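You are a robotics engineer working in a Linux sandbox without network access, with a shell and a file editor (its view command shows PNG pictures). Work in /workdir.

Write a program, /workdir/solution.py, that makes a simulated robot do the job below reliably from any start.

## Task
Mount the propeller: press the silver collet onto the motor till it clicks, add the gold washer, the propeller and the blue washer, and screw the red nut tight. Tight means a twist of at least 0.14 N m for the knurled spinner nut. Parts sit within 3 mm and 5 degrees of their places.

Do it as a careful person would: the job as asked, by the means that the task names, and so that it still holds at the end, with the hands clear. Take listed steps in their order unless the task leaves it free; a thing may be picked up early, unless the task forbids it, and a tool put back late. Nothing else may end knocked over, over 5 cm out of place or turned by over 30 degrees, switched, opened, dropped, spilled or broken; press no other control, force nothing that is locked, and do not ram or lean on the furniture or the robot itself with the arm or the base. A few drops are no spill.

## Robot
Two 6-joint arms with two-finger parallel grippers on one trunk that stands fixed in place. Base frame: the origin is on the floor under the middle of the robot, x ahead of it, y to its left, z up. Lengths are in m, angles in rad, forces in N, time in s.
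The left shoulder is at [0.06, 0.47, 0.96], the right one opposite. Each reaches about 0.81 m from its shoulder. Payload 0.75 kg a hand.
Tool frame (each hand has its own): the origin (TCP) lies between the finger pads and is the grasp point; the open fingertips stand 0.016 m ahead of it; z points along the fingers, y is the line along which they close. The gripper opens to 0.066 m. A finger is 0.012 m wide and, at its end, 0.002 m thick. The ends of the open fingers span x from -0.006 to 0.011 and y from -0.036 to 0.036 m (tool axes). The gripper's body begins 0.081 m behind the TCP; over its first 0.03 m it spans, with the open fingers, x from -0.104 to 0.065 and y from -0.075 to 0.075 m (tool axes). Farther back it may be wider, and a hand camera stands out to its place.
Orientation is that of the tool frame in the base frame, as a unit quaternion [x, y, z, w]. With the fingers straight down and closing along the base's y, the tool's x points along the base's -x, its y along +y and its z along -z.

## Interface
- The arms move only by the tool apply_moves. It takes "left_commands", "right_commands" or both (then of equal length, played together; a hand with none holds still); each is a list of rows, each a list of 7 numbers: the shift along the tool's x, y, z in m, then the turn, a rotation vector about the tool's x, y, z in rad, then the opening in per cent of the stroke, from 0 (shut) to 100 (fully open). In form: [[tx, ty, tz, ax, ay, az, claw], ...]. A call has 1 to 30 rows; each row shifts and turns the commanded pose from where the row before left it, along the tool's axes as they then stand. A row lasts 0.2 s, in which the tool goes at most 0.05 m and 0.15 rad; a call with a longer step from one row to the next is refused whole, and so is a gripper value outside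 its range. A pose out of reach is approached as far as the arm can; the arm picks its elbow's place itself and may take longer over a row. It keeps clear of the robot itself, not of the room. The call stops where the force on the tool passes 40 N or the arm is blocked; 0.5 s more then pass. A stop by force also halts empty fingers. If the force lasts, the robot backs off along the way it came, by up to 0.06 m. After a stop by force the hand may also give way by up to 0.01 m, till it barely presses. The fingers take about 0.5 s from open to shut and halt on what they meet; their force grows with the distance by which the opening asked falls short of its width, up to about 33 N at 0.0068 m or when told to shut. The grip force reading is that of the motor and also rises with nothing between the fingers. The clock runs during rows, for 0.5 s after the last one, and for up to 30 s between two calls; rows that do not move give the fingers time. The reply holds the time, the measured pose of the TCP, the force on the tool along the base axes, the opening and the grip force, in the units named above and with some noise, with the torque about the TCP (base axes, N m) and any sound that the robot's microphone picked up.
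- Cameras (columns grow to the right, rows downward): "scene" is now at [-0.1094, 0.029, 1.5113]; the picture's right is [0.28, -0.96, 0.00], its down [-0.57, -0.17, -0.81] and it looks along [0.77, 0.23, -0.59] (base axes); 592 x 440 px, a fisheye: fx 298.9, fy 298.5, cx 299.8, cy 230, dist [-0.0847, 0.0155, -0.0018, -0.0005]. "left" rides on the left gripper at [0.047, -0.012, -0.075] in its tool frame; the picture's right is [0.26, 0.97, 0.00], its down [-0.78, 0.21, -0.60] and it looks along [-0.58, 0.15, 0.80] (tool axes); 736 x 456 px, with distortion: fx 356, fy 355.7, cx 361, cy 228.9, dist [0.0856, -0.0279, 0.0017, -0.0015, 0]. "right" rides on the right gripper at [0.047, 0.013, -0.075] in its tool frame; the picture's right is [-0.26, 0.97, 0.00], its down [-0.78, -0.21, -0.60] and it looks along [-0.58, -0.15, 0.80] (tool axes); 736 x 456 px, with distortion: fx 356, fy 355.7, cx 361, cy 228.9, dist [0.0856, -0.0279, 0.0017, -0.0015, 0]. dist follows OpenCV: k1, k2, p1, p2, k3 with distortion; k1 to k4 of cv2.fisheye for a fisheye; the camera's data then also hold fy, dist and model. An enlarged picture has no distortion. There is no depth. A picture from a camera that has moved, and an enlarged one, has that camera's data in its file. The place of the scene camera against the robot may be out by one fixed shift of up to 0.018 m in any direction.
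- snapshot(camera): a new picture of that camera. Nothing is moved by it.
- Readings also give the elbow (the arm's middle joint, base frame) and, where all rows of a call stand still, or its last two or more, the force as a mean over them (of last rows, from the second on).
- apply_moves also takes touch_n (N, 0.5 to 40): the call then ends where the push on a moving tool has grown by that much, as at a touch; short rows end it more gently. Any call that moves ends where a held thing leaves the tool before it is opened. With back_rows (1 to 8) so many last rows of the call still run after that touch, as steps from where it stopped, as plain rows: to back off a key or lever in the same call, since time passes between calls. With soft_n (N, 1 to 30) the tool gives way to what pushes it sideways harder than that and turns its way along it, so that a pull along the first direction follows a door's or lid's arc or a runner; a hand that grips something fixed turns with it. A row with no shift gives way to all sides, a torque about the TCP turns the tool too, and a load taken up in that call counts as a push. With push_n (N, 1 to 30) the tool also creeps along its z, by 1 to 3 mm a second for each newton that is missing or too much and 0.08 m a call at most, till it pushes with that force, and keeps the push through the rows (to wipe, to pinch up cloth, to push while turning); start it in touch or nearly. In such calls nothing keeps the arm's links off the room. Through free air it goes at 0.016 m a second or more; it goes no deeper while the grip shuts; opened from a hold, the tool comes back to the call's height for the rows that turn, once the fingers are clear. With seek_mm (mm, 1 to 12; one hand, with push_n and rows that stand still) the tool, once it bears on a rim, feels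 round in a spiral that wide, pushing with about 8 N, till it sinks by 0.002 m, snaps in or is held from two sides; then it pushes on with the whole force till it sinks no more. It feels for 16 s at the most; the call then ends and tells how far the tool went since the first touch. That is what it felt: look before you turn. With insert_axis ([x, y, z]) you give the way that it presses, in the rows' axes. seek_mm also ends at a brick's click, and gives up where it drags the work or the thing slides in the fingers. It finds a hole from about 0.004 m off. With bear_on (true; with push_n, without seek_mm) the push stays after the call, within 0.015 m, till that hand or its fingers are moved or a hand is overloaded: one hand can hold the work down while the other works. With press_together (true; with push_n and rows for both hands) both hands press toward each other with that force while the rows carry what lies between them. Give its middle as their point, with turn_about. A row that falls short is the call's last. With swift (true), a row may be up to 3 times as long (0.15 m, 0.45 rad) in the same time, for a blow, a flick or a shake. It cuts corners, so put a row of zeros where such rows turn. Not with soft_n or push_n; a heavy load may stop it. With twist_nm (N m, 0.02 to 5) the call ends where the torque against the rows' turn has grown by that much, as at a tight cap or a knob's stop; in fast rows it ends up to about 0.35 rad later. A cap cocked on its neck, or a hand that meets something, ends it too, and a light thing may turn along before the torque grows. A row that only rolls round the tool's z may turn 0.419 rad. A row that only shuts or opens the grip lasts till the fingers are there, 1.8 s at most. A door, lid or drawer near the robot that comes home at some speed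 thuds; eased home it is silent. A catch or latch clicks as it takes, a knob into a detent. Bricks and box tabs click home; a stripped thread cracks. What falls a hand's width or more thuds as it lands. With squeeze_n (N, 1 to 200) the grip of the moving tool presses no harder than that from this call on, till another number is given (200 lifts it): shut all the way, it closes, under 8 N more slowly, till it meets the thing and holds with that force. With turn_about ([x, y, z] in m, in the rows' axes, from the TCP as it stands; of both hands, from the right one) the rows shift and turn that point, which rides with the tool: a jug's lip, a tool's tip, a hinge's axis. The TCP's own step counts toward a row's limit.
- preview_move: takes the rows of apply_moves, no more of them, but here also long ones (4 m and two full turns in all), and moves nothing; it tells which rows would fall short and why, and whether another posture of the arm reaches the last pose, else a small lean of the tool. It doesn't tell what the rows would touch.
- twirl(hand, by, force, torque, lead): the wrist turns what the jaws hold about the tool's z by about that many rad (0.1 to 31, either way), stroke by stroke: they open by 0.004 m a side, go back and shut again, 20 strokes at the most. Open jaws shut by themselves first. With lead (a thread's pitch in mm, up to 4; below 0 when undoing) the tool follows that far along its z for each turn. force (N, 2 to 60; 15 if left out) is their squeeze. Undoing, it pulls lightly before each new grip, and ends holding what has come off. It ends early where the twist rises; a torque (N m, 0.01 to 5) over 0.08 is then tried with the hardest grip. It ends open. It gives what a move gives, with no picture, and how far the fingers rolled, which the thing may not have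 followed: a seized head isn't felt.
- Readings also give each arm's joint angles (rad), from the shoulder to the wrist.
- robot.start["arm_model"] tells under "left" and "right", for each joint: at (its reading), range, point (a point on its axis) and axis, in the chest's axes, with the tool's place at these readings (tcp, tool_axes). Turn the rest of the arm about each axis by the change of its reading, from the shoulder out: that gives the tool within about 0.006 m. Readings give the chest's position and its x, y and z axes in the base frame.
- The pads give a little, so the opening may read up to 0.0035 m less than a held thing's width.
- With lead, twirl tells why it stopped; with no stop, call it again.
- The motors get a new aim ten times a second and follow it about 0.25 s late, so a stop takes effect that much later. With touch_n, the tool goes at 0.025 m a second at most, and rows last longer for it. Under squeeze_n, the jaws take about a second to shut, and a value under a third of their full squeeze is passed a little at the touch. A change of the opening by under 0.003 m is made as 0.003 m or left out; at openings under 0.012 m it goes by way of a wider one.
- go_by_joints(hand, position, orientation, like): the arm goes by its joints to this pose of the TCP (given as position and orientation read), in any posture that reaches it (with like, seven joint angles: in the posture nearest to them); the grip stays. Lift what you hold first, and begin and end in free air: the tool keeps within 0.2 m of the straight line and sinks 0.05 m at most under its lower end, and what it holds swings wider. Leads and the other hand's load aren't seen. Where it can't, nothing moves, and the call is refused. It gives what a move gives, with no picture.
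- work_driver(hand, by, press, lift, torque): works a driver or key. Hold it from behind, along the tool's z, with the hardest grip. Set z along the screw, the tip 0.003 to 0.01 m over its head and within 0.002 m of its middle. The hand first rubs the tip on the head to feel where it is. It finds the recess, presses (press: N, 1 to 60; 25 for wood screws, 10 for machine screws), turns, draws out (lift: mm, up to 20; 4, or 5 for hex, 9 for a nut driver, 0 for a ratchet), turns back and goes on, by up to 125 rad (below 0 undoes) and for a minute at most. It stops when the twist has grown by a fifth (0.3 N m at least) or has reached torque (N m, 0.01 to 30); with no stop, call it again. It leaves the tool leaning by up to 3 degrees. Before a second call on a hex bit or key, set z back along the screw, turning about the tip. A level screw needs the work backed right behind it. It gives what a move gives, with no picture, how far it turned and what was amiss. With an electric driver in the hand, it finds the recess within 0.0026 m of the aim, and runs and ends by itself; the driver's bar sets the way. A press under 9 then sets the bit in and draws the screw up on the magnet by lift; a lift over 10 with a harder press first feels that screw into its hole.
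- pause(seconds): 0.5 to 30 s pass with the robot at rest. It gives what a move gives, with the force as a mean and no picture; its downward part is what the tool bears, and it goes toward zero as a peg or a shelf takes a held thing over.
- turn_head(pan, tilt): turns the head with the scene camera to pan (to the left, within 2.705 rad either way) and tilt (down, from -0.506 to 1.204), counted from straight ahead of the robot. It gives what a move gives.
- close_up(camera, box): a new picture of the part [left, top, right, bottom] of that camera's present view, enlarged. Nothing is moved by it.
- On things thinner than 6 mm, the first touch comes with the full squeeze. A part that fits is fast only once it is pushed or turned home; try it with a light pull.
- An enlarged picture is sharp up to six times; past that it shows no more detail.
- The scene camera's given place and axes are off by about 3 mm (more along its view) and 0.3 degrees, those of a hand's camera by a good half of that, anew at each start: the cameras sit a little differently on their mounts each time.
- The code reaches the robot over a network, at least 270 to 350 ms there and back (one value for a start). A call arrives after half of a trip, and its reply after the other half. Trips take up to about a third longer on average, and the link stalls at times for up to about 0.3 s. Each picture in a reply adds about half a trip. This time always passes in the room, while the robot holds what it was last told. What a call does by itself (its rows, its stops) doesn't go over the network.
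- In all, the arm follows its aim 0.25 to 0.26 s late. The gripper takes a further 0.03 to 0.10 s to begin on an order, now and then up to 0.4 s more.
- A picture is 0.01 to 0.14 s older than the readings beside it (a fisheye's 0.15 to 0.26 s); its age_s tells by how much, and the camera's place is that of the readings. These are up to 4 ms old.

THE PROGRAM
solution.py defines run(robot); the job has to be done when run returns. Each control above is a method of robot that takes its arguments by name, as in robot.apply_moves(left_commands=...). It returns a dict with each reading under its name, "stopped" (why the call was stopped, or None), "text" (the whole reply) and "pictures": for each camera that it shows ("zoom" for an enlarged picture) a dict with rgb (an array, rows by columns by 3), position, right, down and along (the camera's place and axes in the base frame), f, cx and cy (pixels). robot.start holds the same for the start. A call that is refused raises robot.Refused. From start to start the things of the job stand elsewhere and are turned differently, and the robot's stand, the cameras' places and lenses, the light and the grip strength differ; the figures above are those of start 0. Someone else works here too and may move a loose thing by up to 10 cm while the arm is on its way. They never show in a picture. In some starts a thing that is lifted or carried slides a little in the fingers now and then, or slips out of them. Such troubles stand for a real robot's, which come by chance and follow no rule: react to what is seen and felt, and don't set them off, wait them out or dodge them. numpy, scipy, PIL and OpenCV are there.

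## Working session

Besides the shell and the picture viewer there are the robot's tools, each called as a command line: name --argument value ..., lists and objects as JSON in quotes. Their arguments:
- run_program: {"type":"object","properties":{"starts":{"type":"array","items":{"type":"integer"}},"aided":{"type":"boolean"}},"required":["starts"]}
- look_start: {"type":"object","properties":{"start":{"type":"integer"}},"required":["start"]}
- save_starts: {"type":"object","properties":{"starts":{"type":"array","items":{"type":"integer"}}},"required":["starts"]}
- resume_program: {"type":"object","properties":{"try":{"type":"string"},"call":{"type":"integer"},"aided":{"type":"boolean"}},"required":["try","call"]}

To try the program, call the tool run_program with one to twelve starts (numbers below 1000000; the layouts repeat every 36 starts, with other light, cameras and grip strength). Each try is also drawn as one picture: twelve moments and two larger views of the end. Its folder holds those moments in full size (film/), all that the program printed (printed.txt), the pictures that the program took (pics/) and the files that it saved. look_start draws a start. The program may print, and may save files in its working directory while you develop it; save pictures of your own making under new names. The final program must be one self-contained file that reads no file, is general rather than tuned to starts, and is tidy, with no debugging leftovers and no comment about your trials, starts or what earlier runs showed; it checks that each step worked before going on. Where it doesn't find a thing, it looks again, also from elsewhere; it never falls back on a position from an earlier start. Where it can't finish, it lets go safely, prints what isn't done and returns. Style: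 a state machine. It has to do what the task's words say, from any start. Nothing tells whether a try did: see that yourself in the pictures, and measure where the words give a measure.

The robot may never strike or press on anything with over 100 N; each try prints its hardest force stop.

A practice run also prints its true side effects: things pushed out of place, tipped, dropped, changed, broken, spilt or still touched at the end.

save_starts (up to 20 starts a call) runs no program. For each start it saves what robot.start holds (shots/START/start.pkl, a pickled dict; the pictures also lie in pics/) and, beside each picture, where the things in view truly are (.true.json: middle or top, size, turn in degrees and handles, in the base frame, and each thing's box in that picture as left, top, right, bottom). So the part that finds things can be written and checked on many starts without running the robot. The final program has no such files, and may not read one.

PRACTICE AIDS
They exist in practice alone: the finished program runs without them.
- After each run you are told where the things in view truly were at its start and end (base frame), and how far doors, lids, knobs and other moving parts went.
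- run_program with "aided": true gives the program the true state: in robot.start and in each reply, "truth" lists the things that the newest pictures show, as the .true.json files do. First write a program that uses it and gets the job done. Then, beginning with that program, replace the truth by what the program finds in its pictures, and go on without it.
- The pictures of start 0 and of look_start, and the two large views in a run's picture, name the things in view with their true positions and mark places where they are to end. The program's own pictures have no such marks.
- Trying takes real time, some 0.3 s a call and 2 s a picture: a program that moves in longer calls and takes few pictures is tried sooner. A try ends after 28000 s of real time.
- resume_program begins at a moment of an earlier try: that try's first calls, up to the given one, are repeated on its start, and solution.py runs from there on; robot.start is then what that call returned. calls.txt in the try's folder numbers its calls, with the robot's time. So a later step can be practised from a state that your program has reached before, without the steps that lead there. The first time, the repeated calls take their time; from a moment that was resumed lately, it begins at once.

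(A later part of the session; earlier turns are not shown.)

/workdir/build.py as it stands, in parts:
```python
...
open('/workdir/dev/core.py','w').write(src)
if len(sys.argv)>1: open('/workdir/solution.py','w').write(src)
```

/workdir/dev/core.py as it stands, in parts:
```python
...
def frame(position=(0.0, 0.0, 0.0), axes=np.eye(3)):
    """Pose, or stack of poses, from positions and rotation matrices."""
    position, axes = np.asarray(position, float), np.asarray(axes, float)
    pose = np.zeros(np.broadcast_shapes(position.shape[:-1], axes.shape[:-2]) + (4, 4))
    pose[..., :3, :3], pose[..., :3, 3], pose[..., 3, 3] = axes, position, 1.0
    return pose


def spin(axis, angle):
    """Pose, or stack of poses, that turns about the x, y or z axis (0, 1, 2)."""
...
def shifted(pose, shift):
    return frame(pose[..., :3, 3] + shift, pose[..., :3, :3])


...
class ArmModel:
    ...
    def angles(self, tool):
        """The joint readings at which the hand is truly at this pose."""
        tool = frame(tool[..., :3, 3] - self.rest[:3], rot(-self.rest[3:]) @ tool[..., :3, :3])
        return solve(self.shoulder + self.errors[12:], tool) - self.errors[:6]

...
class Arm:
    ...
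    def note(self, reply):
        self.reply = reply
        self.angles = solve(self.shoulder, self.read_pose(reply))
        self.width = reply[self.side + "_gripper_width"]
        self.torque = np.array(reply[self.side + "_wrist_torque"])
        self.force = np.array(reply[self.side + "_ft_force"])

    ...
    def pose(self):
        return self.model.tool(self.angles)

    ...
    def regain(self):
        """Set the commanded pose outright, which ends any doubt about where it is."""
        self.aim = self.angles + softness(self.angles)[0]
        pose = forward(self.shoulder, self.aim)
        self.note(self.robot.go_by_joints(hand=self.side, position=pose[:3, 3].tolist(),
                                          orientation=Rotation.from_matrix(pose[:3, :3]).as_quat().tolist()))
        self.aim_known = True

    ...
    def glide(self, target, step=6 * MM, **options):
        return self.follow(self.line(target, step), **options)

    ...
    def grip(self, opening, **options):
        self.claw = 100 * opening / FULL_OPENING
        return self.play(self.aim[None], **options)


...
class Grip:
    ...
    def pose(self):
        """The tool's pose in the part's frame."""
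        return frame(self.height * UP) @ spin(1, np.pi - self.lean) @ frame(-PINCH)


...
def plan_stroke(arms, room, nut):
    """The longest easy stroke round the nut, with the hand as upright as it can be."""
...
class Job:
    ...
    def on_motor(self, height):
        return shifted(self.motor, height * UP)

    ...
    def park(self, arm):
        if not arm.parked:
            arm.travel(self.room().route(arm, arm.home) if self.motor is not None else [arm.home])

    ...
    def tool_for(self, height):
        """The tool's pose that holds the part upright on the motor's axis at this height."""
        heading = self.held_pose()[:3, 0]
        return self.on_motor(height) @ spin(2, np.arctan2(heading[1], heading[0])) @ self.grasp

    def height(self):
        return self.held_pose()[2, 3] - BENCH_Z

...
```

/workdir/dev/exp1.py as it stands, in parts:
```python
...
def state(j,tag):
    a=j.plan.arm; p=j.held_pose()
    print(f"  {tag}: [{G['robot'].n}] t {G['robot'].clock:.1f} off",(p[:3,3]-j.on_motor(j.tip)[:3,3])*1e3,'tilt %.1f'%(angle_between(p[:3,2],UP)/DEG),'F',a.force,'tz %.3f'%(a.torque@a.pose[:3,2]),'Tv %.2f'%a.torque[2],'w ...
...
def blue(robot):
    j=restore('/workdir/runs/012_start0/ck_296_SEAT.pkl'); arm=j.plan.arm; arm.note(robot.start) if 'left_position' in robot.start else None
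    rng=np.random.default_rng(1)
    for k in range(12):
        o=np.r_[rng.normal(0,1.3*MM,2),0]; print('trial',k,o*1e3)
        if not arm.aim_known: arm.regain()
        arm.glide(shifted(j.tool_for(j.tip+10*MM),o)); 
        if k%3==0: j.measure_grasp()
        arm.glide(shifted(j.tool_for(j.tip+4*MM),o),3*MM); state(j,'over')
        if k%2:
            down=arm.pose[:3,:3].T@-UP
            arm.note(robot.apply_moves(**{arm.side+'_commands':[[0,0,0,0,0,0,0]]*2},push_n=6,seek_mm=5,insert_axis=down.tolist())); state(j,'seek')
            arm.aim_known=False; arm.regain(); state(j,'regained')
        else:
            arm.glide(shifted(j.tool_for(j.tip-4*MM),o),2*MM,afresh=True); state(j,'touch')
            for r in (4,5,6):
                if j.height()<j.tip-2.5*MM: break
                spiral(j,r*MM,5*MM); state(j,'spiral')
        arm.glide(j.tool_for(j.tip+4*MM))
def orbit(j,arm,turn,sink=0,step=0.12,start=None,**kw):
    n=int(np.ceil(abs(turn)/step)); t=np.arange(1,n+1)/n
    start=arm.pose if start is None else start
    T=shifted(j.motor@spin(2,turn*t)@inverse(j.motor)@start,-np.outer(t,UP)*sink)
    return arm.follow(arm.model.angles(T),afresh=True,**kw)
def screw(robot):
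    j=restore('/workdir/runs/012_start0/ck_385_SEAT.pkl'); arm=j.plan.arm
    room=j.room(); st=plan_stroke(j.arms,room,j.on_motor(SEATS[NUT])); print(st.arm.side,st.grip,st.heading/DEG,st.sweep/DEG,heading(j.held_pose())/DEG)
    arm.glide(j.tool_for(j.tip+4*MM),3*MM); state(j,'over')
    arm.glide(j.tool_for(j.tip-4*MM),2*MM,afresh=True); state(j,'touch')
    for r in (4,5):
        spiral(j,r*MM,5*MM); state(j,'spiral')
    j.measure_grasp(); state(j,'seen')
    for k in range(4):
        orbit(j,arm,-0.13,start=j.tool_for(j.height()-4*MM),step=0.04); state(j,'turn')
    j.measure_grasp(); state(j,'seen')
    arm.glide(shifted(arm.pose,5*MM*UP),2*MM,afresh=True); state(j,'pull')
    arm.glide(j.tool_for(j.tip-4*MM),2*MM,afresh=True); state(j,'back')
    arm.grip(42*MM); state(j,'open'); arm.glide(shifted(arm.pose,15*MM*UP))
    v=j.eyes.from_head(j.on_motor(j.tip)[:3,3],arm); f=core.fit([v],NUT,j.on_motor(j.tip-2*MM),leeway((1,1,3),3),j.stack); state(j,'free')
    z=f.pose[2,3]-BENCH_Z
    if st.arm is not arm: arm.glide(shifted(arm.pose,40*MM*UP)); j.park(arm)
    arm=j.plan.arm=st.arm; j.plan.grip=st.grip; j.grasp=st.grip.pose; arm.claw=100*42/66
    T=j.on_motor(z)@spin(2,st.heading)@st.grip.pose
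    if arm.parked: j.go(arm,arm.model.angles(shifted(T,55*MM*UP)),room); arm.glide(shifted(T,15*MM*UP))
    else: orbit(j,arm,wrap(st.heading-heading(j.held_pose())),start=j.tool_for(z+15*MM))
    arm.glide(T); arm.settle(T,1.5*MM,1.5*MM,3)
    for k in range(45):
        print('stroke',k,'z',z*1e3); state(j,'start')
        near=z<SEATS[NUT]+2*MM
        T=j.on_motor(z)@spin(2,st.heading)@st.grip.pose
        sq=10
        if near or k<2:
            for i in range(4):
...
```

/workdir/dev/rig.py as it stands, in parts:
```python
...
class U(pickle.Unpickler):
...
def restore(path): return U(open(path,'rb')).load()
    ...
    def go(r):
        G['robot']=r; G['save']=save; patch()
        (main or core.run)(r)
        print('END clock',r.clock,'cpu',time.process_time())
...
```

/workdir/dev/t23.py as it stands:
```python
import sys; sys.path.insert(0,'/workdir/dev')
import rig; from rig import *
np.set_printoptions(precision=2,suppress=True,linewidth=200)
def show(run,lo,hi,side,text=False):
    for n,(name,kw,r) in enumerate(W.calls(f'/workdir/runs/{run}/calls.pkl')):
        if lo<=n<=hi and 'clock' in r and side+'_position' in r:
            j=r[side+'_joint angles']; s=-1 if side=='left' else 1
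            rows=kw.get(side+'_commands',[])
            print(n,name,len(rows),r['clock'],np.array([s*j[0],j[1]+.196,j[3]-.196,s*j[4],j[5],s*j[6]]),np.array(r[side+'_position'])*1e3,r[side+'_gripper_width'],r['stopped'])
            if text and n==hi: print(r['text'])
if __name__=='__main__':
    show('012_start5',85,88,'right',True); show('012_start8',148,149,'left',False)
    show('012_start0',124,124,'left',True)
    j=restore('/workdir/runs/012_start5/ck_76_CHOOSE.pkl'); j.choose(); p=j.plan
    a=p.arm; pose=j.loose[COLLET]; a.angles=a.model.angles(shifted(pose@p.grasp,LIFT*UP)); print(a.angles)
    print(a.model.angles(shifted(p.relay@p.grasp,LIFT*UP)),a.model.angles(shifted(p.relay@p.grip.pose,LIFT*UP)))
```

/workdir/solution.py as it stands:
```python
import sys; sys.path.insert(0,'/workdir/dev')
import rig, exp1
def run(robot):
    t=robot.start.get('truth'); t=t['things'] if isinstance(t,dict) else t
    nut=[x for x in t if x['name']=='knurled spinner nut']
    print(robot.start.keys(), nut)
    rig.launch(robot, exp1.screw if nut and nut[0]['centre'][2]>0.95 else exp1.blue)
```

```bash
cd /workdir; grep -v 'learn s' runs/013_start0/out.txt | grep -v '\] glide' | cut -c1-330; echo; grep -v 'learn s' runs/014_start0/out.txt | grep -v '\] glide x1 left.*zzz' | cut -c1-260 | head -40
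```

```text
trial 0 [0.4 1.1 0. ]
   fit[measure_grasp] blue washer: 499.3 66.0 161.4 tilt 1.0@-177 sup 0.44 col 1.00 moved [-0.4  0.  -0.2 -0.1 -0.7 -0. ] T[505 59 162 t3] 
  over: [5] t 634.2 off [-1.1  0.   0.4] tilt 0.6 F [-7.   5.7 -2.2] tz 0.033 Tv 0.07 w 23.0 32.9 N[0.458, -0.183, 0.875] y-91.0 t90 P-73.0 
  touch: [6] t 636.0 off [-1.  -0.4 -1.8] tilt 0.4 F [ 3.7 -3.6  0.3] tz -0.003 Tv -0.01 w 23.0 33.2 N[0.458, -0.183, 0.875] y-91.0 t90 P-73.0 
  spiral: [7] t 642.2 off [-0.5 -2.1 -6.3] tilt 0.2 F [ 6.6 -4.9  3.2] tz 0.001 Tv -0.08 w 23.0 33.0 N[0.458, -0.183, 0.875] y-91.0 t90 P-73.0 
trial 1 [ 0.4 -1.7  0. ]
  over: [10] t 647.2 off [ 1.9 -2.   9.1] tilt 0.5 F [ 6.7 -4.1  2. ] tz 0.001 Tv -0.08 w 23.0 32.5 N[0.458, -0.183, 0.875] y-91.0 t90 P-73.0 
   [11] STOP stopped in row 2 (left hand): it sank and bears again, or is held from two sides; the commanded pose is now the measured one
  seek: [11] t 657.3 off [ -0.8  -2.3 -18. ] tilt 1.9 F [-3.5  2.8  1.7] tz 0.010 Tv 0.03 w 23.0 33.3 N[0.458, -0.183, 0.875] y-91.0 t90 P-73.0 stopped in row 2 (left hand): it sank and bears again, or is held from two sides; the commanded pose is now the measured one
  regained: [12] t 658.4 off [ -1.   -2.2 -17.9] tilt 1.7 F [-3.1  2.  -0.9] tz -0.032 Tv 0.10 w 23.0 33.4 N[0.458, -0.183, 0.875] y-91.0 t90 P-73.0 
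trial 2 [1.2 0.6 0. ]
  over: [15] t 663.7 off [ 2.8 -0.1  3.3] tilt 0.2 F [10.1 -6.7  1.3] tz 0.018 Tv -0.08 w 23.0 32.5 N[0.458, -0.183, 0.875] y-91.0 t90 P-73.0 
  touch: [16] t 665.7 off [ 2.2  0.3 -0.1] tilt 0.3 F [ 9.4 -5.6  4.4] tz -0.014 Tv -0.07 w 23.0 33.2 N[0.458, -0.183, 0.875] y-91.0 t90 P-73.0 
  spiral: [17] t 671.7 off [1.2 0.2 0. ] tilt 0.7 F [ 9.1 -6.   5.4] tz -0.019 Tv -0.06 w 23.0 32.9 N[0.458, -0.183, 0.875] y-91.0 t90 P-73.0 
  spiral: [18] t 677.8 off [-1.2 -1.  -2.2] tilt 0.2 F [-2.8  0.7 -2.4] tz -0.000 Tv 0.08 w 23.0 33.2 N[0.458, -0.183, 0.875] y-91.0 t90 P-73.0 
  spiral: [19] t 683.8 off [-0.6 -1.6 -6.9] tilt 0.2 F [ 6.5 -5.1  1.8] tz 0.008 Tv -0.08 w 23.0 32.8 N[0.458, -0.183, 0.875] y-91.0 t90 P-73.0 
trial 3 [-0.7  0.8  0. ]
   fit[measure_grasp] blue washer: 501.1 66.0 167.7 tilt 1.8@-114 sup 0.43 col 1.00 moved [ 0.6  0.   0.7  1.7 -0.4  0. ] T[507 58 168 t2] 
  over: [25] t 691.5 off [-1.2  0.5  5.2] tilt 0.1 F [ 3.6 -2.6  0.5] tz -0.011 Tv 0.05 w 23.0 32.7 N[0.458, -0.183, 0.875] y-91.0 t90 P-73.0 
  seek: [26] t 711.1 off [ -1.   -0.  -18.3] tilt 3.7 F [  4.5 -10.4   3.6] tz -0.053 Tv 0.19 w 22.7 32.7 N[0.458, -0.183, 0.875] y-91.0 t90 P-74.0 
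  regained: [27] t 712.3 off [ -1.3  -0.7 -17.7] tilt 3.7 F [ 3.  -3.   0.1] tz -0.016 Tv -0.09 w 22.7 33.4 N[0.458, -0.183, 0.875] y-91.0 t90 P-74.0 
trial 4 [0.5 0.4 0. ]
  over: [30] t 717.8 off [0.6 1.  3.4] tilt 0.2 F [ 9.1 -5.5  1.3] tz 0.002 Tv -0.06 w 22.7 33.1 N[0.458, -0.183, 0.875] y-91.0 t90 P-74.0 
  touch: [31] t 719.8 off [-0.6 -0.8 -2.3] tilt 0.2 F [ 7.4 -5.3  1.5] tz -0.015 Tv -0.08 w 22.7 32.9 N[0.458, -0.183, 0.875] y-91.0 t90 P-74.0 
  spiral: [32] t 725.9 off [-0.4 -0.8 -4.4] tilt 0.2 F [ 4.6 -3.7  0.7] tz -0.010 Tv 0.11 w 22.7 32.8 N[0.458, -0.183, 0.875] y-91.0 t90 P-74.0 
trial 5 [0.  0.7 0. ]
  over: [35] t 731.1 off [1.3 1.7 3.9] tilt 0.1 F [ 8.1 -5.1  1.3] tz 0.016 Tv -0.08 w 22.7 32.3 N[0.458, -0.183, 0.875] y-91.0 t90 P-74.0 
   [36] STOP stopped in row 2 (left hand): it sank and bears again, or is held from two sides; the commanded pose is now the measured one
  seek: [36] t 738.8 off [ -0.6  -1.9 -18. ] tilt 2.5 F [-2.6  2.6  1.2] tz 0.029 Tv 0.05 w 22.7 32.9 N[0.458, -0.183, 0.875] y-91.0 t90 P-73.0 stopped in row 2 (left hand): it sank and bears again, or is held from two sides; the commanded pose is now the measured one
  regained: [37] t 739.9 off [ -0.4  -1.9 -17.9] tilt 2.5 F [ 4.6 -3.   2.8] tz -0.028 Tv -0.07 w 22.7 32.7 N[0.458, -0.183, 0.875] y-91.0 t90 P-73.0 
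trial 6 [-1.  -0.2  0. ]
   fit[measure_grasp] blue washer: 499.8 63.5 161.1 tilt 3.2@-89 sup 0.42 col 1.00 moved [ 0.1  0.2 -0.2  3.   0.2  0. ] T[505 56 162 t3] 
  over: [43] t 747.6 off [ 0.2 -0.1  1.1] tilt 0.5 F [ 9.8 -5.8  1.5] tz -0.015 Tv -0.07 w 22.7 33.1 N[0.458, -0.183, 0.875] y-91.0 t90 P-73.0 
  touch: [44] t 749.5 off [-0.2 -0.5 -1.8] tilt 0.3 F [ 8.8 -4.3  2.1] tz -0.006 Tv -0.07 w 22.7 33.2 N[0.458, -0.183, 0.875] y-91.0 t90 P-73.0 
  spiral: [45] t 755.5 off [-1.1 -0.2 -1.5] tilt 0.6 F [ 0.4 -0.7  0.2] tz 0.004 Tv -0.01 w 22.7 33.7 N[0.458, -0.183, 0.875] y-91.0 t90 P-73.0 
  spiral: [46] t 761.5 off [-1.2 -0.7 -4. ] tilt 0.5 F [ 6.6 -5.5  1.6] tz 0.007 Tv 0.03 w 22.7 32.6 N[0.458, -0.183, 0.875] y-91.0 t90 P-73.0 
trial 7 [-0.6  0.8  0. ]
  over: [49] t 766.7 off [-1.2  0.1  6.6] tilt 0.4 F [ 5.2 -3.6 -0.2] tz 0.006 Tv 0.06 w 22.7 32.4 N[0.458, -0.183, 0.875] y-91.0 t90 P-73.0 
  seek: [50] t 786.1 off [ -0.3  -0.4 -18.4] tilt 3.2 F [-6.4  0.4  3.4] tz -0.017 Tv 0.12 w 22.7 33.5 N[0.458, -0.183, 0.875] y-91.0 t90 P-73.0 
  regained: [51] t 787.2 off [ -0.5  -0.7 -18.1] tilt 3.1 F [1.7 0.2 1.4] tz -0.039 Tv 0.02 w 22.7 33.2 N[0.458, -0.183, 0.875] y-91.0 t90 P-73.0 
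trial 8 [ 0.1 -0.4  0. ]
  over: [54] t 792.6 off [-0.4 -0.6  2.1] tilt 0.1 F [ 9.3 -5.7  1.2] tz -0.010 Tv -0.08 w 22.7 33.1 N[0.458, -0.183, 0.875] y-91.0 t90 P-73.0 
  touch: [55] t 794.7 off [-0.6 -1.  -8.6] tilt 0.2 F [ 7.1 -4.6  1.7] tz 0.023 Tv -0.09 w 22.7 33.3 N[0.458, -0.183, 0.875] y-91.0 t90 P-73.0 
trial 9 [-1.  -0.3  0. ]
   fit[measure_grasp] blue washer: 499.3 65.1 161.7 tilt 1.8@-119 sup 0.41 col 0.96 moved [-0.5  0.3  0.7  1.5 -0.6  0. ] T[505 57 162 t3] 
  over: [61] t 802.5 off [-1.1 -0.3  3.7] tilt 0.4 F [10.1 -5.6  2.2] tz 0.014 Tv -0.10 w 22.7 32.9 N[0.458, -0.183, 0.875] y-91.0 t90 P-73.0 
  seek: [62] t 822.0 off [ -1.4   0.4 -18.1] tilt 3.3 F [-3.8 -1.8  3.5] tz 0.019 Tv 0.12 w 22.7 33.2 N[0.458, -0.183, 0.875] y-91.0 t90 P-72.0 
  regained: [63] t 823.1 off [ -1.5  -0.1 -17.7] tilt 3.3 F [ 5.6 -2.9  1.3] tz -0.020 Tv -0.10 w 22.7 32.5 N[0.458, -0.183, 0.875] y-91.0 t90 P-72.0 
trial 10 [ 0.  -0.4  0. ]
  over: [66] t 828.5 off [-0.3 -0.7  2.9] tilt 0.4 F [ 9.9 -5.4  1.5] tz -0.009 Tv -0.09 w 22.7 33.0 N[0.458, -0.183, 0.875] y-91.0 t90 P-72.0 
  touch: [67] t 830.5 off [-0.5 -0.1 -1.2] tilt 0.2 F [ 7.7 -5.4  2. ] tz -0.039 Tv -0.07 w 22.7 33.2 N[0.458, -0.183, 0.875] y-91.0 t90 P-72.0 
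  spiral: [68] t 836.7 off [-1.5 -0.1 -2.2] tilt 0.3 F [ 2.4 -2.5 -0.2] tz 0.002 Tv -0.05 w 22.7 33.3 N[0.458, -0.183, 0.875] y-91.0 t90 P-72.0 
  spiral: [69] t 842.7 off [-0.7 -0.7 -7. ] tilt 0.4 F [ 8.5 -4.8  1.1] tz 0.016 Tv -0.10 w 22.7 33.5 N[0.458, -0.183, 0.875] y-91.0 t90 P-72.0 
trial 11 [1.7 1.3 0. ]
  over: [72] t 847.7 off [1.5 1.  0.2] tilt 0.0 F [ 1.3 -0.5  2.7] tz 0.001 Tv -0.10 w 22.7 33.0 N[0.458, -0.183, 0.875] y-91.0 t90 P-72.0 
   [73] STOP stopped in row 2 (left hand): it sank and bears again, or is held from two sides; the commanded pose is now the measured one
  seek: [73] t 854.0 off [ -1.   -0.3 -17.7] tilt 1.4 F [-2.6  2.   0.4] tz 0.043 Tv 0.05 w 22.7 32.9 N[0.458, -0.183, 0.875] y-91.0 t90 P-72.0 stopped in row 2 (left hand): it sank and bears again, or is held from two sides; the commanded pose is now the measured one
  regained: [74] t 855.1 off [ -0.9  -0.4 -17.5] tilt 1.4 F [ 4.7 -2.9  0.8] tz -0.003 Tv -0.07 w 22.7 33.2 N[0.458, -0.183, 0.875] y-91.0 t90 P-72.0 
END clock 857.1 cpu 5.732886152

left Grip(height=0.0085, lean=0.6981317007977318, width=0.03, cost=0) 20.0 124.99999999999999 89.67126268439193
   [1] glide x1 left [-0.7 -0.3  3.4  0.2 -0.3  0. ] F [ 7.7  5.8 -1.1] w 29.2
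  over: [1] t 779.0 off [0.6 0.2 0.6] tilt 0.4 F [ 7.7  5.8 -1.1] tz -0.021 Tv 0.05 w 29.2 32.7 N[0.505, 0.056, 1.029] y-92.0 t1 P-73.0 
   [2] glide x1 left [-1.1 -0.2 -3.3 -0.   0.2 -0.1] F [7.1 4.5 2.8] w 29.2
  touch: [2] t 780.8 off [ 1.1  0.2 -0.7] tilt 0.2 F [7.1 4.5 2.8] tz 0.013 Tv 0.12 w 29.2 33.7 N[0.506, 0.056, 1.028] y-92.0 t0 P-73.0 
  spiral: [3] t 786.9 off [ 0.4 -0.6 -3.6] tilt 0.4 F [-1.8 -1.1 -3. ] tz 0.035 Tv -0.13 w 29.2 33.0 N[0.505, 0.055, 1.025] y-92.0 t0 P-73.0 
  spiral: [4] t 792.9 off [ 0.2 -1.2 -3.2] tilt 0.5 F [-2.   0.1 -3.9] tz 0.022 Tv -0.15 w 29.2 32.8 N[0.505, 0.054, 1.025] y-93.0 t0 P-73.0 
   fit[measure_grasp] red nut: 498.8 62.3 166.3 tilt 0.5@160 sup 0.30 col 0.81 moved [0.1 0.2 0.1 0.1 0.1 0. ] T[505 54 166 t0] 
  seen: [7] t 792.9 off [ 0.1 -0.7 -3.2] tilt 0.5 F [-2.   0.1 -3.9] tz 0.022 Tv -0.15 w 29.2 32.8 N[0.505, 0.054, 1.026] y-93.0 t0 P-73.0 
  turn: [8] t 797.8 off [ 0.9 -1.2 -3.7] tilt 0.6 F [7.3 6.5 2. ] tz 0.022 Tv 0.05 w 29.2 33.1 N[0.505, 0.054, 1.025] y-100.0 t1 P-73.0 
  turn: [9] t 799.8 off [ 0.9 -0.5 -3.8] tilt 0.5 F [7.5 6.  2.8] tz 0.087 Tv 0.06 w 29.2 32.9 N[0.505, 0.055, 1.025] y-108.0 t0 P-73.0 
  turn: [10] t 801.9 off [ 0.9 -0.2 -3.9] tilt 0.5 F [5.1 3.9 2.9] tz 0.021 Tv 0.07 w 29.2 32.4 N[0.505, 0.055, 1.025] y-115.0 t0 P-73.0 
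  turn: [11] t 803.9 off [ 0.6 -0.4 -3.8] tilt 0.8 F [6.7 6.3 2.8] tz 0.028 Tv 0.05 w 29.2 32.9 N[0.505, 0.055, 1.025] y-122.0 t0 P-73.0 
   fit[measure_grasp] red nut: 499.2 62.6 165.6 tilt 0.1@-119 sup 0.33 col 0.84 moved [-0.2 -0.1 -0.4 -0.1  0.4  0. ] T[505 55 165 t0] 
  seen: [14] t 803.9 off [ 0.3 -0.3 -3.9] tilt 0.1 F [6.7 6.3 2.8] tz 0.028 Tv 0.05 w 29.2 32.9 N[0.505, 0.055, 1.025] y-123.0 t0 P-73.0 
   [15] glide x1 left [ 0.6  0.8  4.8  0.3 -0.1 -0. ] F [  6.1   8.5 -10.3] w 29.2
  pull: [15] t 808.5 off [-0.3 -1.1 -3.8] tilt 0.2 F [  6.1   8.5 -10.3] tz 0.011 Tv -0.07 w 29.2 33.1 N[0.505, 0.054, 1.025] y-122.0 t1 P-73.0 
   [16] glide x1 left [-0.6  0.2  0.   0.1  0.1  0.1] F [-8.8 -8.9  1.6] w 29.2
  back: [16] t 809.9 off [ 0.7 -0.2 -4. ] tilt 0.1 F [-8.8 -8.9  1.6] tz 0.071 Tv 0.01 w 29.2 32.7 N[0.505, 0.055, 1.025] y-123.0 t0 P-73.0 
   [17] grip 42 -> 42.1 F [-2.  -2.2 -0.6] 0.0
  open: [17] t 812.4 off [-0.1 -0.5 -4.5] tilt 0.5 F [-2.  -2.2 -0.6] tz -0.004 Tv -0.02 w 42.1 0.0 N[0.505, 0.055, 1.025] y-123.0 t0 P-73.0 
   [18] glide x1 left [ 0.2  0.9  5.8  0.5 -0.2 -0. ] F [-0.5 -0.2 -2.9] w 42.1
   fit[screw] red nut: 498.7 62.8 165.6 tilt 0.6@165 sup 0.19 col 0.94 moved [ 0.  -0.1 -1.9 -0.2 -0.6  0. ] T[505 55 165 t0] 
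  free: [19] t 814.3 off [-0.4 -1.5  4.6] tilt 1.0 F [-0.5 -0.2 -2.9] tz 0.059 Tv -0.09 w 42.1 0.0 N[0.505, 0.055, 1.025] y-123.0 t0 P-73.0 
   [20] glide x1 left [ 1.2  0.1 -3.3 -0.  -0.1  0.3] F [-6.2 -6.5 -2.6] w 42.1
   [22] travel right via 0 q [-0.52, -0.24, 1.6, 0.0, 1.78, -0.52] left [-0.3  0.   0.1  0.  -0.1 -0.6] w 42.1
Traceback (most recent call last):
  File "/workdir/dev/wrap.py", line 29, in launch
    try: main(Proxy(robot))
         ~~~~^^^^^^^^^^^^^^
  File "/workdir/dev/rig.py", line 77, in go
    (main or core.run)(r)
    ~~~~~~~~~~~~~~~~~~^^^
  File "/workdir/dev/exp1.py", line 61, in screw
    if arm.parked: j.go(arm,arm.model.angles(shifted(T,55*MM*UP)),room); arm.glide(shifted(T,15*MM*UP))
                   ~~~~^^^^^^^^^^^^^^^^^^^^^^^^^^^^^^^^^^^^^^^^^^^^^^^^
  File "/workdir/dev/core.py", line 1553, in go
    arm.travel((room or self.room()).route(arm, angles, load))
    ~~~~~~~~~~^^^^^^^^^^^^^^^^^^^^^^^^^^^^^^^^^^^^^^^^^^^^^^^^
  File "/workdir/dev/rig.py", line 53, in g
```

```bash
cd /workdir; cat > dev/t26.py <<'E'
from t23 import *
show('014_start0',22,25,'left',True)
j=restore('/workdir/runs/012_start0/ck_385_SEAT.pkl'); a=j.arms[0]; print(a.angles,a.aim,a.aim_known,a.model.errors)
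room=j.room(); st=plan_stroke(j.arms,room,j.on_motor(SEATS[NUT]))
for dz in (0,15,30,55): print(dz,a.model.angles(j.on_motor(0.146+dz*MM)@spin(2,st.heading)@st.grip.pose))
E
cd dev; python3 t26.py
```

```text
22 apply_moves 0 827.7 [ 0.52 -0.27  1.61  0.    1.78  0.51] [ 246.3  576.4 1122.4] 0.0659 None
23 apply_moves 30 834.5 [-0.75  0.9   0.24  0.57  1.71 -0.88] [ 539.7  166.8 1111.6] 0.0418 None
24 apply_moves 9 837.2 [-0.99  1.06  0.09  0.68  1.66 -1.16] [ 488.2   48.8 1082.1] 0.0418 None
[ 0.52 -0.26  1.61 -0.    1.77  0.51] [ 0.53 -0.27  1.6   0.    1.78  0.53] True [ 0.01  0.    0.01 -0.    0.06  0.04 -0.    0.    0.    0.   -0.    0.    0.    0.    0.  ]
0 [-0.98  0.98  0.43  0.67  1.46 -1.32]
15 [-0.98  1.    0.33  0.67  1.52 -1.27]
30 [-0.98  1.06  0.18  0.67  1.6  -1.21]
55 [-0.98  1.11 -0.01  0.69  1.7  -1.13]
```

```bash
cd /workdir; python3 - <<'E'
p='/workdir/dev/exp1.py'; s=open(p).read()
s=s.replace("j.go(arm,arm.model.angles(shifted(T,55*MM*UP)),room); arm.glide(shifted(T,15*MM*UP))","j.go(arm,arm.model.angles(T@frame(-35*MM*UP)),room); arm.glide(T@frame(-10*MM*UP))")
a=s.index("    arm.glide(j.tool_for(j.tip-4*MM),2*MM,afresh=True); state(j,'touch')\n    for r in (4,5):"); b=s.index("    arm.grip(42*MM)")
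s=s[:a]+"""    down=arm.pose[:3,:3].T@-UP
    arm.note(robot.apply_moves(**{arm.side+'_commands':[[0,0,0,0,0,0,0]]*2},push_n=6,seek_mm=5,insert_axis=down.tolist())); state(j,'seek')
    arm.regain(); state(j,'regained')
    orbit(j,arm,-0.5,start=j.tool_for(j.height()-3*MM),step=0.08); state(j,'turn')
    arm.glide(shifted(arm.pose,4*MM*UP),2*MM,afresh=True); state(j,'pull')
    arm.glide(arm.pose,afresh=True)
"""+s[b:]
s=s.replace("if arm.parked","if True").replace("    else: orbit(j,arm,wrap","    if 0: orbit(j,arm,wrap").replace("arm.glide(shifted(arm.pose,40*MM*UP)); j.park(arm)","arm.glide(arm.pose@frame(-30*MM*UP)); j.park(arm)").replace("arm.glide(shifted(arm.pose,15*MM*UP))\n","arm.glide(arm.pose@frame(-20*MM*UP))\n")
open(p,'w').write(s)
p='/workdir/solution.py'; s=open(p).read().replace("    print(robot.start.keys(), nut)\n",""); open(p,'w').write(s)
E
```

```text
(no output)
```

resume_program --try "012_start0" --call 385 --aided true

```text
start 0: the program ran to its end; ended at 1139 s after 112 calls; force stops 0; side effects: none; picture: runs/015_start0/film.png
truly, at the start (base frame, m): drive washer middle [0.502, 0.175, 0.867], turned 157.0 degrees; propeller middle [0.403, 0.21, 0.866], turned -94.0 degrees; prop washer middle [0.416, -0.102, 0.881], turned -70.0 degrees; collet middle [0.455, 0.23, 0.866], turned 167.0 degrees; knurled spinner nut middle [0.458, -0.183, 0.875], turned -91.0 degrees; peg block middle [0.432, -0.067, 0.872], turned -70.0 degrees
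truly, at the end (base frame, m): drive washer middle [0.505, 0.055, 0.974], turned 164.0 degrees; propeller middle [0.505, 0.054, 0.987], turned -50.0 degrees; prop washer middle [0.505, 0.054, 0.995], turned -99.0 degrees; knurled spinner nut middle [0.505, 0.055, 1.017], turned -92.0 degrees; peg block middle [0.432, -0.067, 0.872], turned -70.0 degrees; multimeter lead middle [0.665, 0.147, 0.868]; flight battery middle [0.69, 0.0, 0.876], turned -86.0 degrees; multimeter dial middle [0.796, 0.17, 0.902], turned to -50.0 degrees (shut -50.0, open 50.0); spare wing rib middle [0.65, 0.305, 0.862], turned -87.0 degrees; multimeter middle [0.81, 0.17, 0.882], turned -90.0 degrees; fire tray middle [0.828, -0.115, 0.874], turned -90.0 degrees; sanding block middle [0.778, 0.305, 0.875], turned -88.0 degrees; charge lead middle [0.882, 0.012, 0.864]; flight battery middle [0.666, -0.338, 0.876], turned -90.0 degrees
truly, parts that move: multimeter dial turns from -50 (shut) to 50 (open) degrees: -50 at the start, -50 to -50 on the way, -50 at the end
```

```bash
cd /workdir; grep -v 'learn s' runs/015_start0/out.txt | grep -v '\] glide' | sed 's/N\[0.50., 0.05., /N[/' | cut -c1-190
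```

```text
left Grip(height=0.0085, lean=0.6981317007977318, width=0.03, cost=0) 20.0 124.99999999999999 89.67126268439193
  over: [1] t 779.2 off [0.6 0.2 0.6] tilt 0.4 F [ 7.9  6.  -1.1] tz -0.021 Tv 0.05 w 29.2 32.7 N[1.029] y-92.0 t1 P-73.0 
  seek: [2] t 797.8 off [ 0.2 -0.5 -3.6] tilt 3.5 F [12.4 12.2 10.4] tz 0.031 Tv 0.07 w 29.2 33.0 N[1.025] y-94.0 t0 P-73.0 
  regained: [3] t 798.9 off [ 0.4 -0.3 -3.7] tilt 3.5 F [6.9 7.1 0.8] tz 0.063 Tv 0.08 w 29.2 33.0 N[1.025] y-94.0 t0 P-73.0 
  turn: [4] t 801.6 off [ 0.5 -0.4 -3.7] tilt 0.4 F [5.4 5.3 1.6] tz 0.022 Tv 0.05 w 29.2 32.8 N[1.025] y-122.0 t0 P-73.0 
  pull: [5] t 803.4 off [-0.  -0.8 -3.4] tilt 0.5 F [ 4.5  5.6 -7.7] tz -0.034 Tv -0.05 w 29.2 33.0 N[1.025] y-122.0 t0 P-73.0 
   [7] grip 42 -> 42.1 F [-2.  -1.4 -1.3] 0.1
  open: [7] t 807.0 off [-0.6 -1.  -3.6] tilt 0.6 F [-2.  -1.4 -1.3] tz 0.015 Tv -0.02 w 42.1 0.1 N[1.025] y-123.0 t0 P-73.0 
   fit[screw] red nut: 498.8 62.9 165.5 tilt 1.2@118 sup 0.20 col 0.80 moved [ 0.1 -0.4 -2.  -1.  -0.6  0. ] T[505 55 165 t0] 
  free: [9] t 809.0 off [ -8.4 -14.5   6.4] tilt 0.3 F [ 5.2  6.5 -0.1] tz 0.005 Tv 0.04 w 42.1 0.0 N[1.025] y-123.0 t0 P-73.0 
   [12] travel right via 0 q [-0.52, -0.24, 1.6, 0.0, 1.78, -0.52] left [ 0.  -0.  -0.2  0.1  0.3  0. ] w 42.1
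   [14] travel left via 1 q [-1.02, 0.98, 0.33, 0.68, 1.56, -1.29] left [ 0.3  0.  -0.9  0.3  0.6  0.5] w 41.8
   [19] settle x3 left [ 0.2  1.6  7.  -0.3 -0.5  0. ] F [-5.4  7.3 -1.9] w 41.8
stroke 0 z 146.00743315189558
  start: [19] t 840.4 off [ -0.4  -1.6 -11.1] tilt 0.6 F [-5.4  7.3 -1.9] tz 0.019 Tv -0.09 w 41.8 0.0 N[1.025] y-123.0 t0 P-73.0 
  part: [20] t 843.6 off [  0.5  -0.6 -12.5] tilt 0.6 F [ 7.1 -8.7 -0.7] tz 0.070 Tv 0.08 w 28.6 7.7 N[1.025] y-148.0 t0 P-73.0 
  part: [21] t 845.8 off [  0.3  -0.4 -13. ] tilt 0.6 F [ 8.1 -7.3 -2.3] tz 0.058 Tv 0.04 w 28.6 7.2 N[1.025] y-179.0 t0 P-73.0 
  part: [22] t 848.0 off [ -0.5   0.9 -10.7] tilt 0.5 F [-5.4  2.8 -4.7] tz 0.042 Tv 0.12 w 28.6 7.7 N[1.025] y151.0 t0 P-73.0 
  part: [23] t 850.2 off [  0.8  -0.1 -10.4] tilt 0.6 F [-7.2  3.1 -6.3] tz -0.019 Tv 0.15 w 28.6 8.2 N[1.025] y120.0 t0 P-73.0 
stroke 1 z 145.57340537411778
  start: [24] t 855.2 off [-0.8 -1.6 -5.3] tilt 0.3 F [-4.4  6.5 -1.8] tz -0.017 Tv -0.07 w 39.7 0.0 N[1.024] y120.0 t0 P-73.0 
  part: [25] t 858.4 off [-1.  -0.6 -6.1] tilt 0.2 F [ 2.9 -4.2  2.6] tz 0.044 Tv 0.09 w 28.9 8.7 N[1.024] y90.0 t0 P-73.0 
  part: [26] t 860.8 off [-0.2  0.1 -6.6] tilt 0.3 F [ 2.8 -3.1  1.7] tz 0.051 Tv 0.02 w 28.6 8.4 N[1.024] y60.0 t0 P-73.0 
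  part: [27] t 863.1 off [-0.4  0.3 -7.2] tilt 0.5 F [-4.6  2.8 -2.9] tz 0.020 Tv 0.14 w 28.6 8.1 N[1.024] y29.0 t0 P-73.0 
  part: [28] t 865.3 off [ 1.1 -0.7 -6.4] tilt 0.4 F [-4.7  2.4 -0.6] tz -0.036 Tv 0.12 w 28.6 8.1 N[1.024] y-2.0 t0 P-73.0 
   [29] grip 40 -> 39.7 F [-8.1  5.4 -2.6] 0.1
   fit[screw] red nut: 499.2 63.0 164.5 tilt 0.3@166 sup 0.34 col 0.92 moved [ 0.4  0.  -0.2 -0.1 -0.3  0. ] T[505 55 164 t0] 
stroke 2 z 144.9831290639706
  start: [33] t 874.1 off [-2.4 -2.  -6.6] tilt 0.2 F [-5.   8.9 -2.5] tz 0.017 Tv -0.10 w 39.7 0.1 N[1.024] y-2.0 t0 P-73.0 
  end: [34] t 880.4 off [ 0.2 -1.2 -9.7] tilt 0.1 F [-7.6  4.4 -0.6] tz 0.018 Tv 0.12 w 28.6 9.5 N[1.024] y-121.0 t0 P-73.0 
stroke 3 z 144.5491012861928
  start: [35] t 885.7 off [-1.3 -1.7 -7.9] tilt 0.3 F [-5.1  8.4 -3.7] tz 0.008 Tv -0.11 w 39.7 0.1 N[1.024] y-121.0 t0 P-73.0 
  end: [36] t 891.8 off [ 0.1 -1.2 -8.7] tilt 0.1 F [-9.   4.8 -0.4] tz -0.044 Tv 0.12 w 28.6 7.2 N[1.023] y119.0 t0 P-73.0 
stroke 4 z 144.115073508415
  start: [37] t 896.9 off [-1.6 -1.6 -8.2] tilt 0.3 F [-5.3  8.1 -1.9] tz -0.012 Tv -0.09 w 39.7 0.0 N[1.023] y119.0 t0 P-73.0 
  end: [38] t 903.1 off [ 0.3 -0.9 -9. ] tilt 0.1 F [-8.3  3.4 -0.4] tz -0.039 Tv 0.13 w 28.6 7.9 N[1.023] y-1.0 t0 P-73.0 
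stroke 5 z 143.68104573063724
  start: [39] t 908.2 off [-1.7 -2.5 -9.2] tilt 0.4 F [-5.7  9.3 -2.9] tz -0.023 Tv -0.10 w 39.7 0.1 N[1.023] y-1.0 t0 P-73.0 
  end: [40] t 914.2 off [  0.5  -1.1 -10.1] tilt 0.2 F [-9.3  5.5  0.3] tz -0.042 Tv 0.09 w 28.6 8.2 N[1.022] y-121.0 t0 P-73.0 
stroke 6 z 143.24701795285944
  start: [41] t 919.3 off [ -0.6  -1.4 -10. ] tilt 0.2 F [-5.6  8.1 -2.3] tz -0.005 Tv -0.11 w 39.7 0.0 N[1.022] y-121.0 t0 P-73.0 
  end: [42] t 925.4 off [ -0.3  -1.8 -10.6] tilt 0.2 F [-8.5  5.  -0.3] tz -0.029 Tv 0.13 w 28.6 8.0 N[1.022] y119.0 t0 P-73.0 
   [43] grip 40 -> 39.7 F [-5.8  3.8 -1.3] 0.1
   fit[screw] red nut: 499.3 63.1 162.5 tilt 0.3@177 sup 0.34 col 0.95 moved [ 0.5  0.1  0.1 -0.  -0.3  0. ] T[505 55 162 t0] 
stroke 7 z 142.9611411281243
  start: [47] t 934.4 off [  1.1  -2.2 -10.3] tilt 0.5 F [-5.5  8.9 -2.3] tz 0.024 Tv -0.11 w 39.7 0.0 N[1.022] y119.0 t0 P-73.0 
  end: [48] t 940.4 off [ -0.2  -2.4 -10.9] tilt 0.3 F [-6.5  3.7  0.7] tz -0.015 Tv 0.10 w 28.6 9.2 N[1.022] y-1.0 t0 P-73.0 
stroke 8 z 142.52711335034653
  start: [49] t 945.4 off [ -0.5  -1.9 -10.9] tilt 0.3 F [-5.5  8.2 -2.4] tz -0.026 Tv -0.10 w 39.7 0.1 N[1.022] y-1.0 t0 P-73.0 
  end: [50] t 951.5 off [  0.2  -1.8 -11.2] tilt 0.2 F [-9.2  5.1  0.6] tz -0.013 Tv 0.08 w 28.6 9.1 N[1.021] y-122.0 t0 P-73.0 
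stroke 9 z 142.09308557256873
  start: [51] t 956.6 off [ -0.7  -2.  -10.5] tilt 0.4 F [-3.9  6.8 -1.7] tz 0.034 Tv -0.10 w 39.7 0.1 N[1.021] y-121.0 t0 P-73.0 
  end: [52] t 962.7 off [  0.1  -1.6 -11.4] tilt 0.3 F [-9.7  5.2  0.5] tz -0.035 Tv 0.13 w 28.6 9.2 N[1.021] y119.0 t0 P-73.0 
stroke 10 z 141.65905779479093
  start: [53] t 967.7 off [ -1.2  -1.2 -12.7] tilt 0.3 F [-5.9  8.3 -1.8] tz -0.016 Tv -0.10 w 39.7 0.1 N[1.021] y119.0 t0 P-73.0 
  end: [54] t 973.8 off [  0.2  -2.  -13.2] tilt 0.4 F [-10.7   6.1  -0.3] tz -0.024 Tv 0.11 w 28.6 7.9 N[1.02] y0.0 t0 P-73.0 
stroke 11 z 141.22503001701315
  start: [55] t 978.6 off [ -0.3  -2.7 -13. ] tilt 0.1 F [-5.2  9.1 -2.6] tz 0.009 Tv -0.11 w 39.7 0.1 N[1.02] y0.0 t0 P-73.0 
  end: [56] t 984.6 off [ -0.5  -2.6 -15.2] tilt 0.3 F [-9.5  5.6  0.5] tz 0.007 Tv 0.12 w 28.6 9.7 N[1.02] y-121.0 t0 P-73.0 
   [57] grip 40 -> 39.7 F [-8.7  5.  -2.8] 0.1
   fit[screw] red nut: 499.4 63.1 160.2 tilt 0.3@105 sup 0.35 col 1.00 moved [ 0.5  0.1 -0.1 -0.3 -0.1  0. ] T[505 55 160 t0] 
stroke 12 z 140.73618042625802
  start: [61] t 993.3 off [ -0.8  -2.4 -12.2] tilt 0.3 F [-5.5  8.8 -2.7] tz 0.005 Tv -0.11 w 39.7 0.0 N[1.02] y-121.0 t0 P-73.0 
  end: [62] t 999.4 off [  0.6  -1.5 -13.2] tilt 0.1 F [-8.2  4.3  0.2] tz -0.076 Tv 0.13 w 28.6 9.7 N[1.019] y119.0 t0 P-73.0 
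stroke 13 z 140.30215264848022
  start: [63] t 1004.5 off [ -0.1  -2.7 -13.7] tilt 0.3 F [-5.7  7.9 -1.9] tz 0.038 Tv -0.12 w 39.7 0.1 N[1.019] y119.0 t0 P-73.0 
  end: [64] t 1010.5 off [  0.3  -2.8 -14.3] tilt 0.4 F [-10.2   6.8  -0.1] tz -0.025 Tv 0.11 w 28.6 9.1 N[1.019] y-1.0 t0 P-73.0 
stroke 14 z 139.86812487070245
  start: [65] t 1015.6 off [  0.8  -2.1 -14.1] tilt 0.3 F [-6.1  9.  -2.1] tz 0.005 Tv -0.08 w 39.7 0.0 N[1.019] y0.0 t0 P-73.0 
  end: [66] t 1021.6 off [ -0.1  -3.2 -15.4] tilt 0.4 F [-8.1  3.9 -0.3] tz -0.010 Tv 0.13 w 28.6 10.3 N[1.019] y-121.0 t0 P-73.0 
stroke 15 z 139.43409709292465
  start: [67] t 1026.7 off [  0.9  -2.5 -15.1] tilt 0.3 F [-4.6  9.3 -2.4] tz 0.030 Tv -0.11 w 39.7 0.0 N[1.019] y-121.0 t0 P-73.0 
  end: [68] t 1032.8 off [ -0.5  -4.5 -16.3] tilt 0.0 F [-8.2  4.1  0.2] tz 0.030 Tv 0.14 w 28.6 8.6 N[1.018] y118.0 t0 P-73.0 
stroke 16 z 139.00006931514685
  start: [69] t 1037.6 off [  1.1  -2.6 -16. ] tilt 0.3 F [-6.   8.3 -2.3] tz -0.009 Tv -0.08 w 39.7 0.0 N[1.018] y119.0 t0 P-73.0 
  end: [70] t 1043.6 off [ -0.3  -3.8 -17.3] tilt 0.4 F [-10.4   5.7   0.2] tz 0.058 Tv 0.06 w 28.6 10.2 N[1.018] y-1.0 t0 P-73.0 
   [71] grip 40 -> 39.7 F [0.1 0.1 0.2] 0.1
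   fit[screw] red nut: 499.4 63.0 158.3 tilt 0.5@143 sup 0.35 col 0.93 moved [ 0.7  0.   0.2 -0.3 -0.4  0. ] T[505 55 158 t0] 
stroke 17 z 138.75104892493573
  start: [75] t 1052.6 off [  0.1  -2.7 -16.9] tilt 0.3 F [-5.4  8.  -1.7] tz -0.002 Tv -0.10 w 39.7 0.1 N[1.018] y1.0 t0 P-73.0 
  part: [76] t 1055.9 off [  0.7  -0.4 -17. ] tilt 0.6 F [-1.3 -1.3  2.3] tz 0.018 Tv 0.15 w 28.6 8.0 N[1.018] y-27.0 t0 P-73.0 
  part: [77] t 1058.2 off [  0.9  -0.9 -17.8] tilt 0.7 F [ 0.6 -0.5  1. ] tz 0.026 Tv 0.04 w 28.6 8.6 N[1.018] y-58.0 t0 P-73.0 
  part: [78] t 1060.4 off [ -0.1  -2.1 -18. ] tilt 0.8 F [-7.   4.3 -0.5] tz -0.114 Tv 0.23 w 29.4 9.7 N[1.018] y-80.0 t0 P-73.0 
  part: [79] t 1062.7 off [ -1.6  -7.3 -17.8] tilt 0.9 F [-9.8  4.7  0.1] tz -0.117 Tv 0.20 w 29.2 9.8 N[1.018] y-80.0 t0 P-73.0 
squeeze 8
  tight: [81] t 1071.0 off [  2.5   0.1 -18.3] tilt 0.6 F [ 2.6 -4.7  1.3] tz -0.064 Tv 0.19 w 29.7 6.8 N[1.018] y-80.0 t0 P-70.0 
  tight: [82] t 1073.5 off [  4.3  -0.5 -18.7] tilt 0.3 F [ 3.7 -4.5  0. ] tz -0.018 Tv 0.09 w 28.6 5.8 N[1.018] y-80.0 t0 P-70.0 
  tight: [83] t 1075.5 off [  5.1  -1.2 -18.8] tilt 0.5 F [ 6.9 -8.4  0.5] tz -0.090 Tv 0.20 w 29.2 6.9 N[1.018] y-80.0 t0 P-70.0 
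  tight: [84] t 1077.6 off [  6.1  -3.2 -18.8] tilt 0.3 F [  9.5 -11.1   0.8] tz 0.013 Tv -0.01 w 28.9 6.4 N[1.018] y-80.0 t0 P-70.0 
  tight: [85] t 1079.6 off [  3.1  -2.5 -19.3] tilt 0.4 F [ 6.6 -7.1  0.1] tz -0.031 Tv 0.11 w 28.6 5.0 N[1.018] y-81.0 t0 P-70.0 
  tight: [86] t 1081.6 off [  1.6  -2.4 -19.9] tilt 0.4 F [-4.3  2.9 -1.9] tz 0.018 Tv 0.05 w 29.4 7.7 N[1.018] y-81.0 t0 P-70.0 
  open: [88] t 1085.3 off [  2.9  -3.9 -17.6] tilt 0.4 F [-5.4  8.8 -2.4] tz -0.008 Tv -0.09 w 40.2 0.1 N[1.018] y-81.0 t0 P-66.0 
squeeze 14
  tight: [89] t 1089.2 off [  5.1   0.8 -19. ] tilt 0.6 F [ 4.6 -6.8  1.4] tz -0.100 Tv 0.25 w 29.2 13.8 N[1.018] y-83.0 t0 P-66.0 
  tight: [90] t 1091.3 off [  3.9  -0.3 -19.1] tilt 0.4 F [ 4.6 -6.5  2.3] tz 0.000 Tv 0.12 w 28.9 12.9 N[1.018] y-83.0 t0 P-66.0 
  tight: [91] t 1093.4 off [  4.1  -1.3 -19.1] tilt 1.0 F [ 6.2 -8.1  1.7] tz -0.162 Tv 0.28 w 28.6 12.2 N[1.018] y-85.0 t0 P-66.0 
  tight: [92] t 1095.5 off [  5.9  -3.  -19.1] tilt 0.7 F [ 11.4 -11.9  -0.6] tz -0.158 Tv 0.30 w 28.9 13.5 N[1.018] y-86.0 t0 P-66.0 
  tight: [93] t 1097.5 off [  5.   -4.6 -19.1] tilt 0.3 F [ 12.9 -13.3  -0.3] tz 0.056 Tv -0.03 w 28.4 13.0 N[1.018] y-88.0 t0 P-66.0 
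  tight: [94] t 1099.5 off [  2.6  -3.7 -19.6] tilt 0.7 F [-2.6  2.  -0.4] tz -0.160 Tv 0.28 w 28.6 14.2 N[1.018] y-89.0 t0 P-66.0 
  open: [96] t 1103.2 off [  3.4  -3.5 -18. ] tilt 0.6 F [-4.2  7.3 -3.2] tz -0.032 Tv -0.05 w 39.7 0.0 N[1.018] y-88.0 t0 P-64.0 
squeeze 20
  tight: [97] t 1106.5 off [  5.9   0.8 -18.8] tilt 0.5 F [ 3.4 -5.6  2.7] tz -0.111 Tv 0.33 w 28.4 18.9 N[1.018] y-91.0 t0 P-63.0 
  tight: [98] t 1109.3 off [  8.3  -0.5 -18.7] tilt 0.7 F [11.4 -9.3 -1.9] tz -0.131 Tv 0.16 w 27.8 19.0 N[1.018] y-90.0 t0 P-63.0 
  tight: [99] t 1111.4 off [  9.9  -2.7 -18.7] tilt 1.6 F [ 16.6 -17.4   0. ] tz -0.285 Tv 0.44 w 27.5 18.2 N[1.017] y-93.0 t0 P-63.0 
  tight: [100] t 1113.5 off [ 10.8  -5.3 -18.5] tilt 1.6 F [ 23.8 -22.7  -2.3] tz -0.231 Tv 0.40 w 26.2 17.2 N[1.018] y-93.0 t0 P-63.0 
  tight: [101] t 1115.6 off [  7.7  -6.2 -18.7] tilt 1.0 F [ 20.  -19.1  -1.5] tz -0.114 Tv 0.18 w 27.0 22.2 N[1.018] y-93.0 t0 P-63.0 
  tight: [102] t 1118.2 off [  4.   -5.3 -19.2] tilt 0.2 F [ 7.2 -7.4 -1.2] tz 0.021 Tv -0.03 w 28.4 18.5 N[1.018] y-92.0 t0 P-63.0 
  open: [104] t 1121.9 off [  2.8  -3.5 -18. ] tilt 0.6 F [-5.   8.4 -3.1] tz 0.014 Tv -0.10 w 40.2 0.1 N[1.017] y-92.0 t0 P-58.0 
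squeeze 200
  tight: [105] t 1124.8 off [  4.4   0.6 -18.1] tilt 1.0 F [ 1.7 -4.8  2.5] tz -0.229 Tv 0.51 w 28.1 33.7 N[1.017] y-93.0 t0 P-58.0 
  tight: [106] t 1126.9 off [  7.2  -0.4 -18.1] tilt 0.8 F [ 7.7 -8.8  1.5] tz -0.158 Tv 0.23 w 28.1 32.8 N[1.017] y-93.0 t0 P-58.0 
  tight: [107] t 1128.9 off [  9.2  -2.6 -17.8] tilt 1.8 F [ 16.4 -16.5  -0.6] tz -0.337 Tv 0.51 w 27.3 32.2 N[1.017] y-93.0 t0 P-58.0 
  tight: [108] t 1131.0 off [ 11.2  -5.5 -17.9] tilt 1.4 F [ 20.6 -20.1  -1.1] tz -0.264 Tv 0.43 w 25.9 32.4 N[1.018] y-93.0 t0 P-58.0 
  tight: [109] t 1133.0 off [  8.8  -7.4 -18.1] tilt 1.3 F [ 24.1 -23.1  -1.4] tz -0.141 Tv 0.27 w 26.2 33.3 N[1.018] y-93.0 t1 P-58.0 
  tight: [110] t 1135.0 off [  6.   -7.3 -18.5] tilt 1.8 F [  9.6 -11.3  -7.1] tz -0.399 Tv 0.61 w 27.8 33.1 N[1.018] y-93.0 t0 P-58.0 
  open: [112] t 1138.7 off [  1.7  -4.3 -16.9] tilt 0.6 F [-5.9  7.7 -2.5] tz 0.011 Tv -0.10 w 39.7 0.1 N[1.017] y-92.0 t0 P-50.0 
END clock 1138.7 cpu 7.605017706
```

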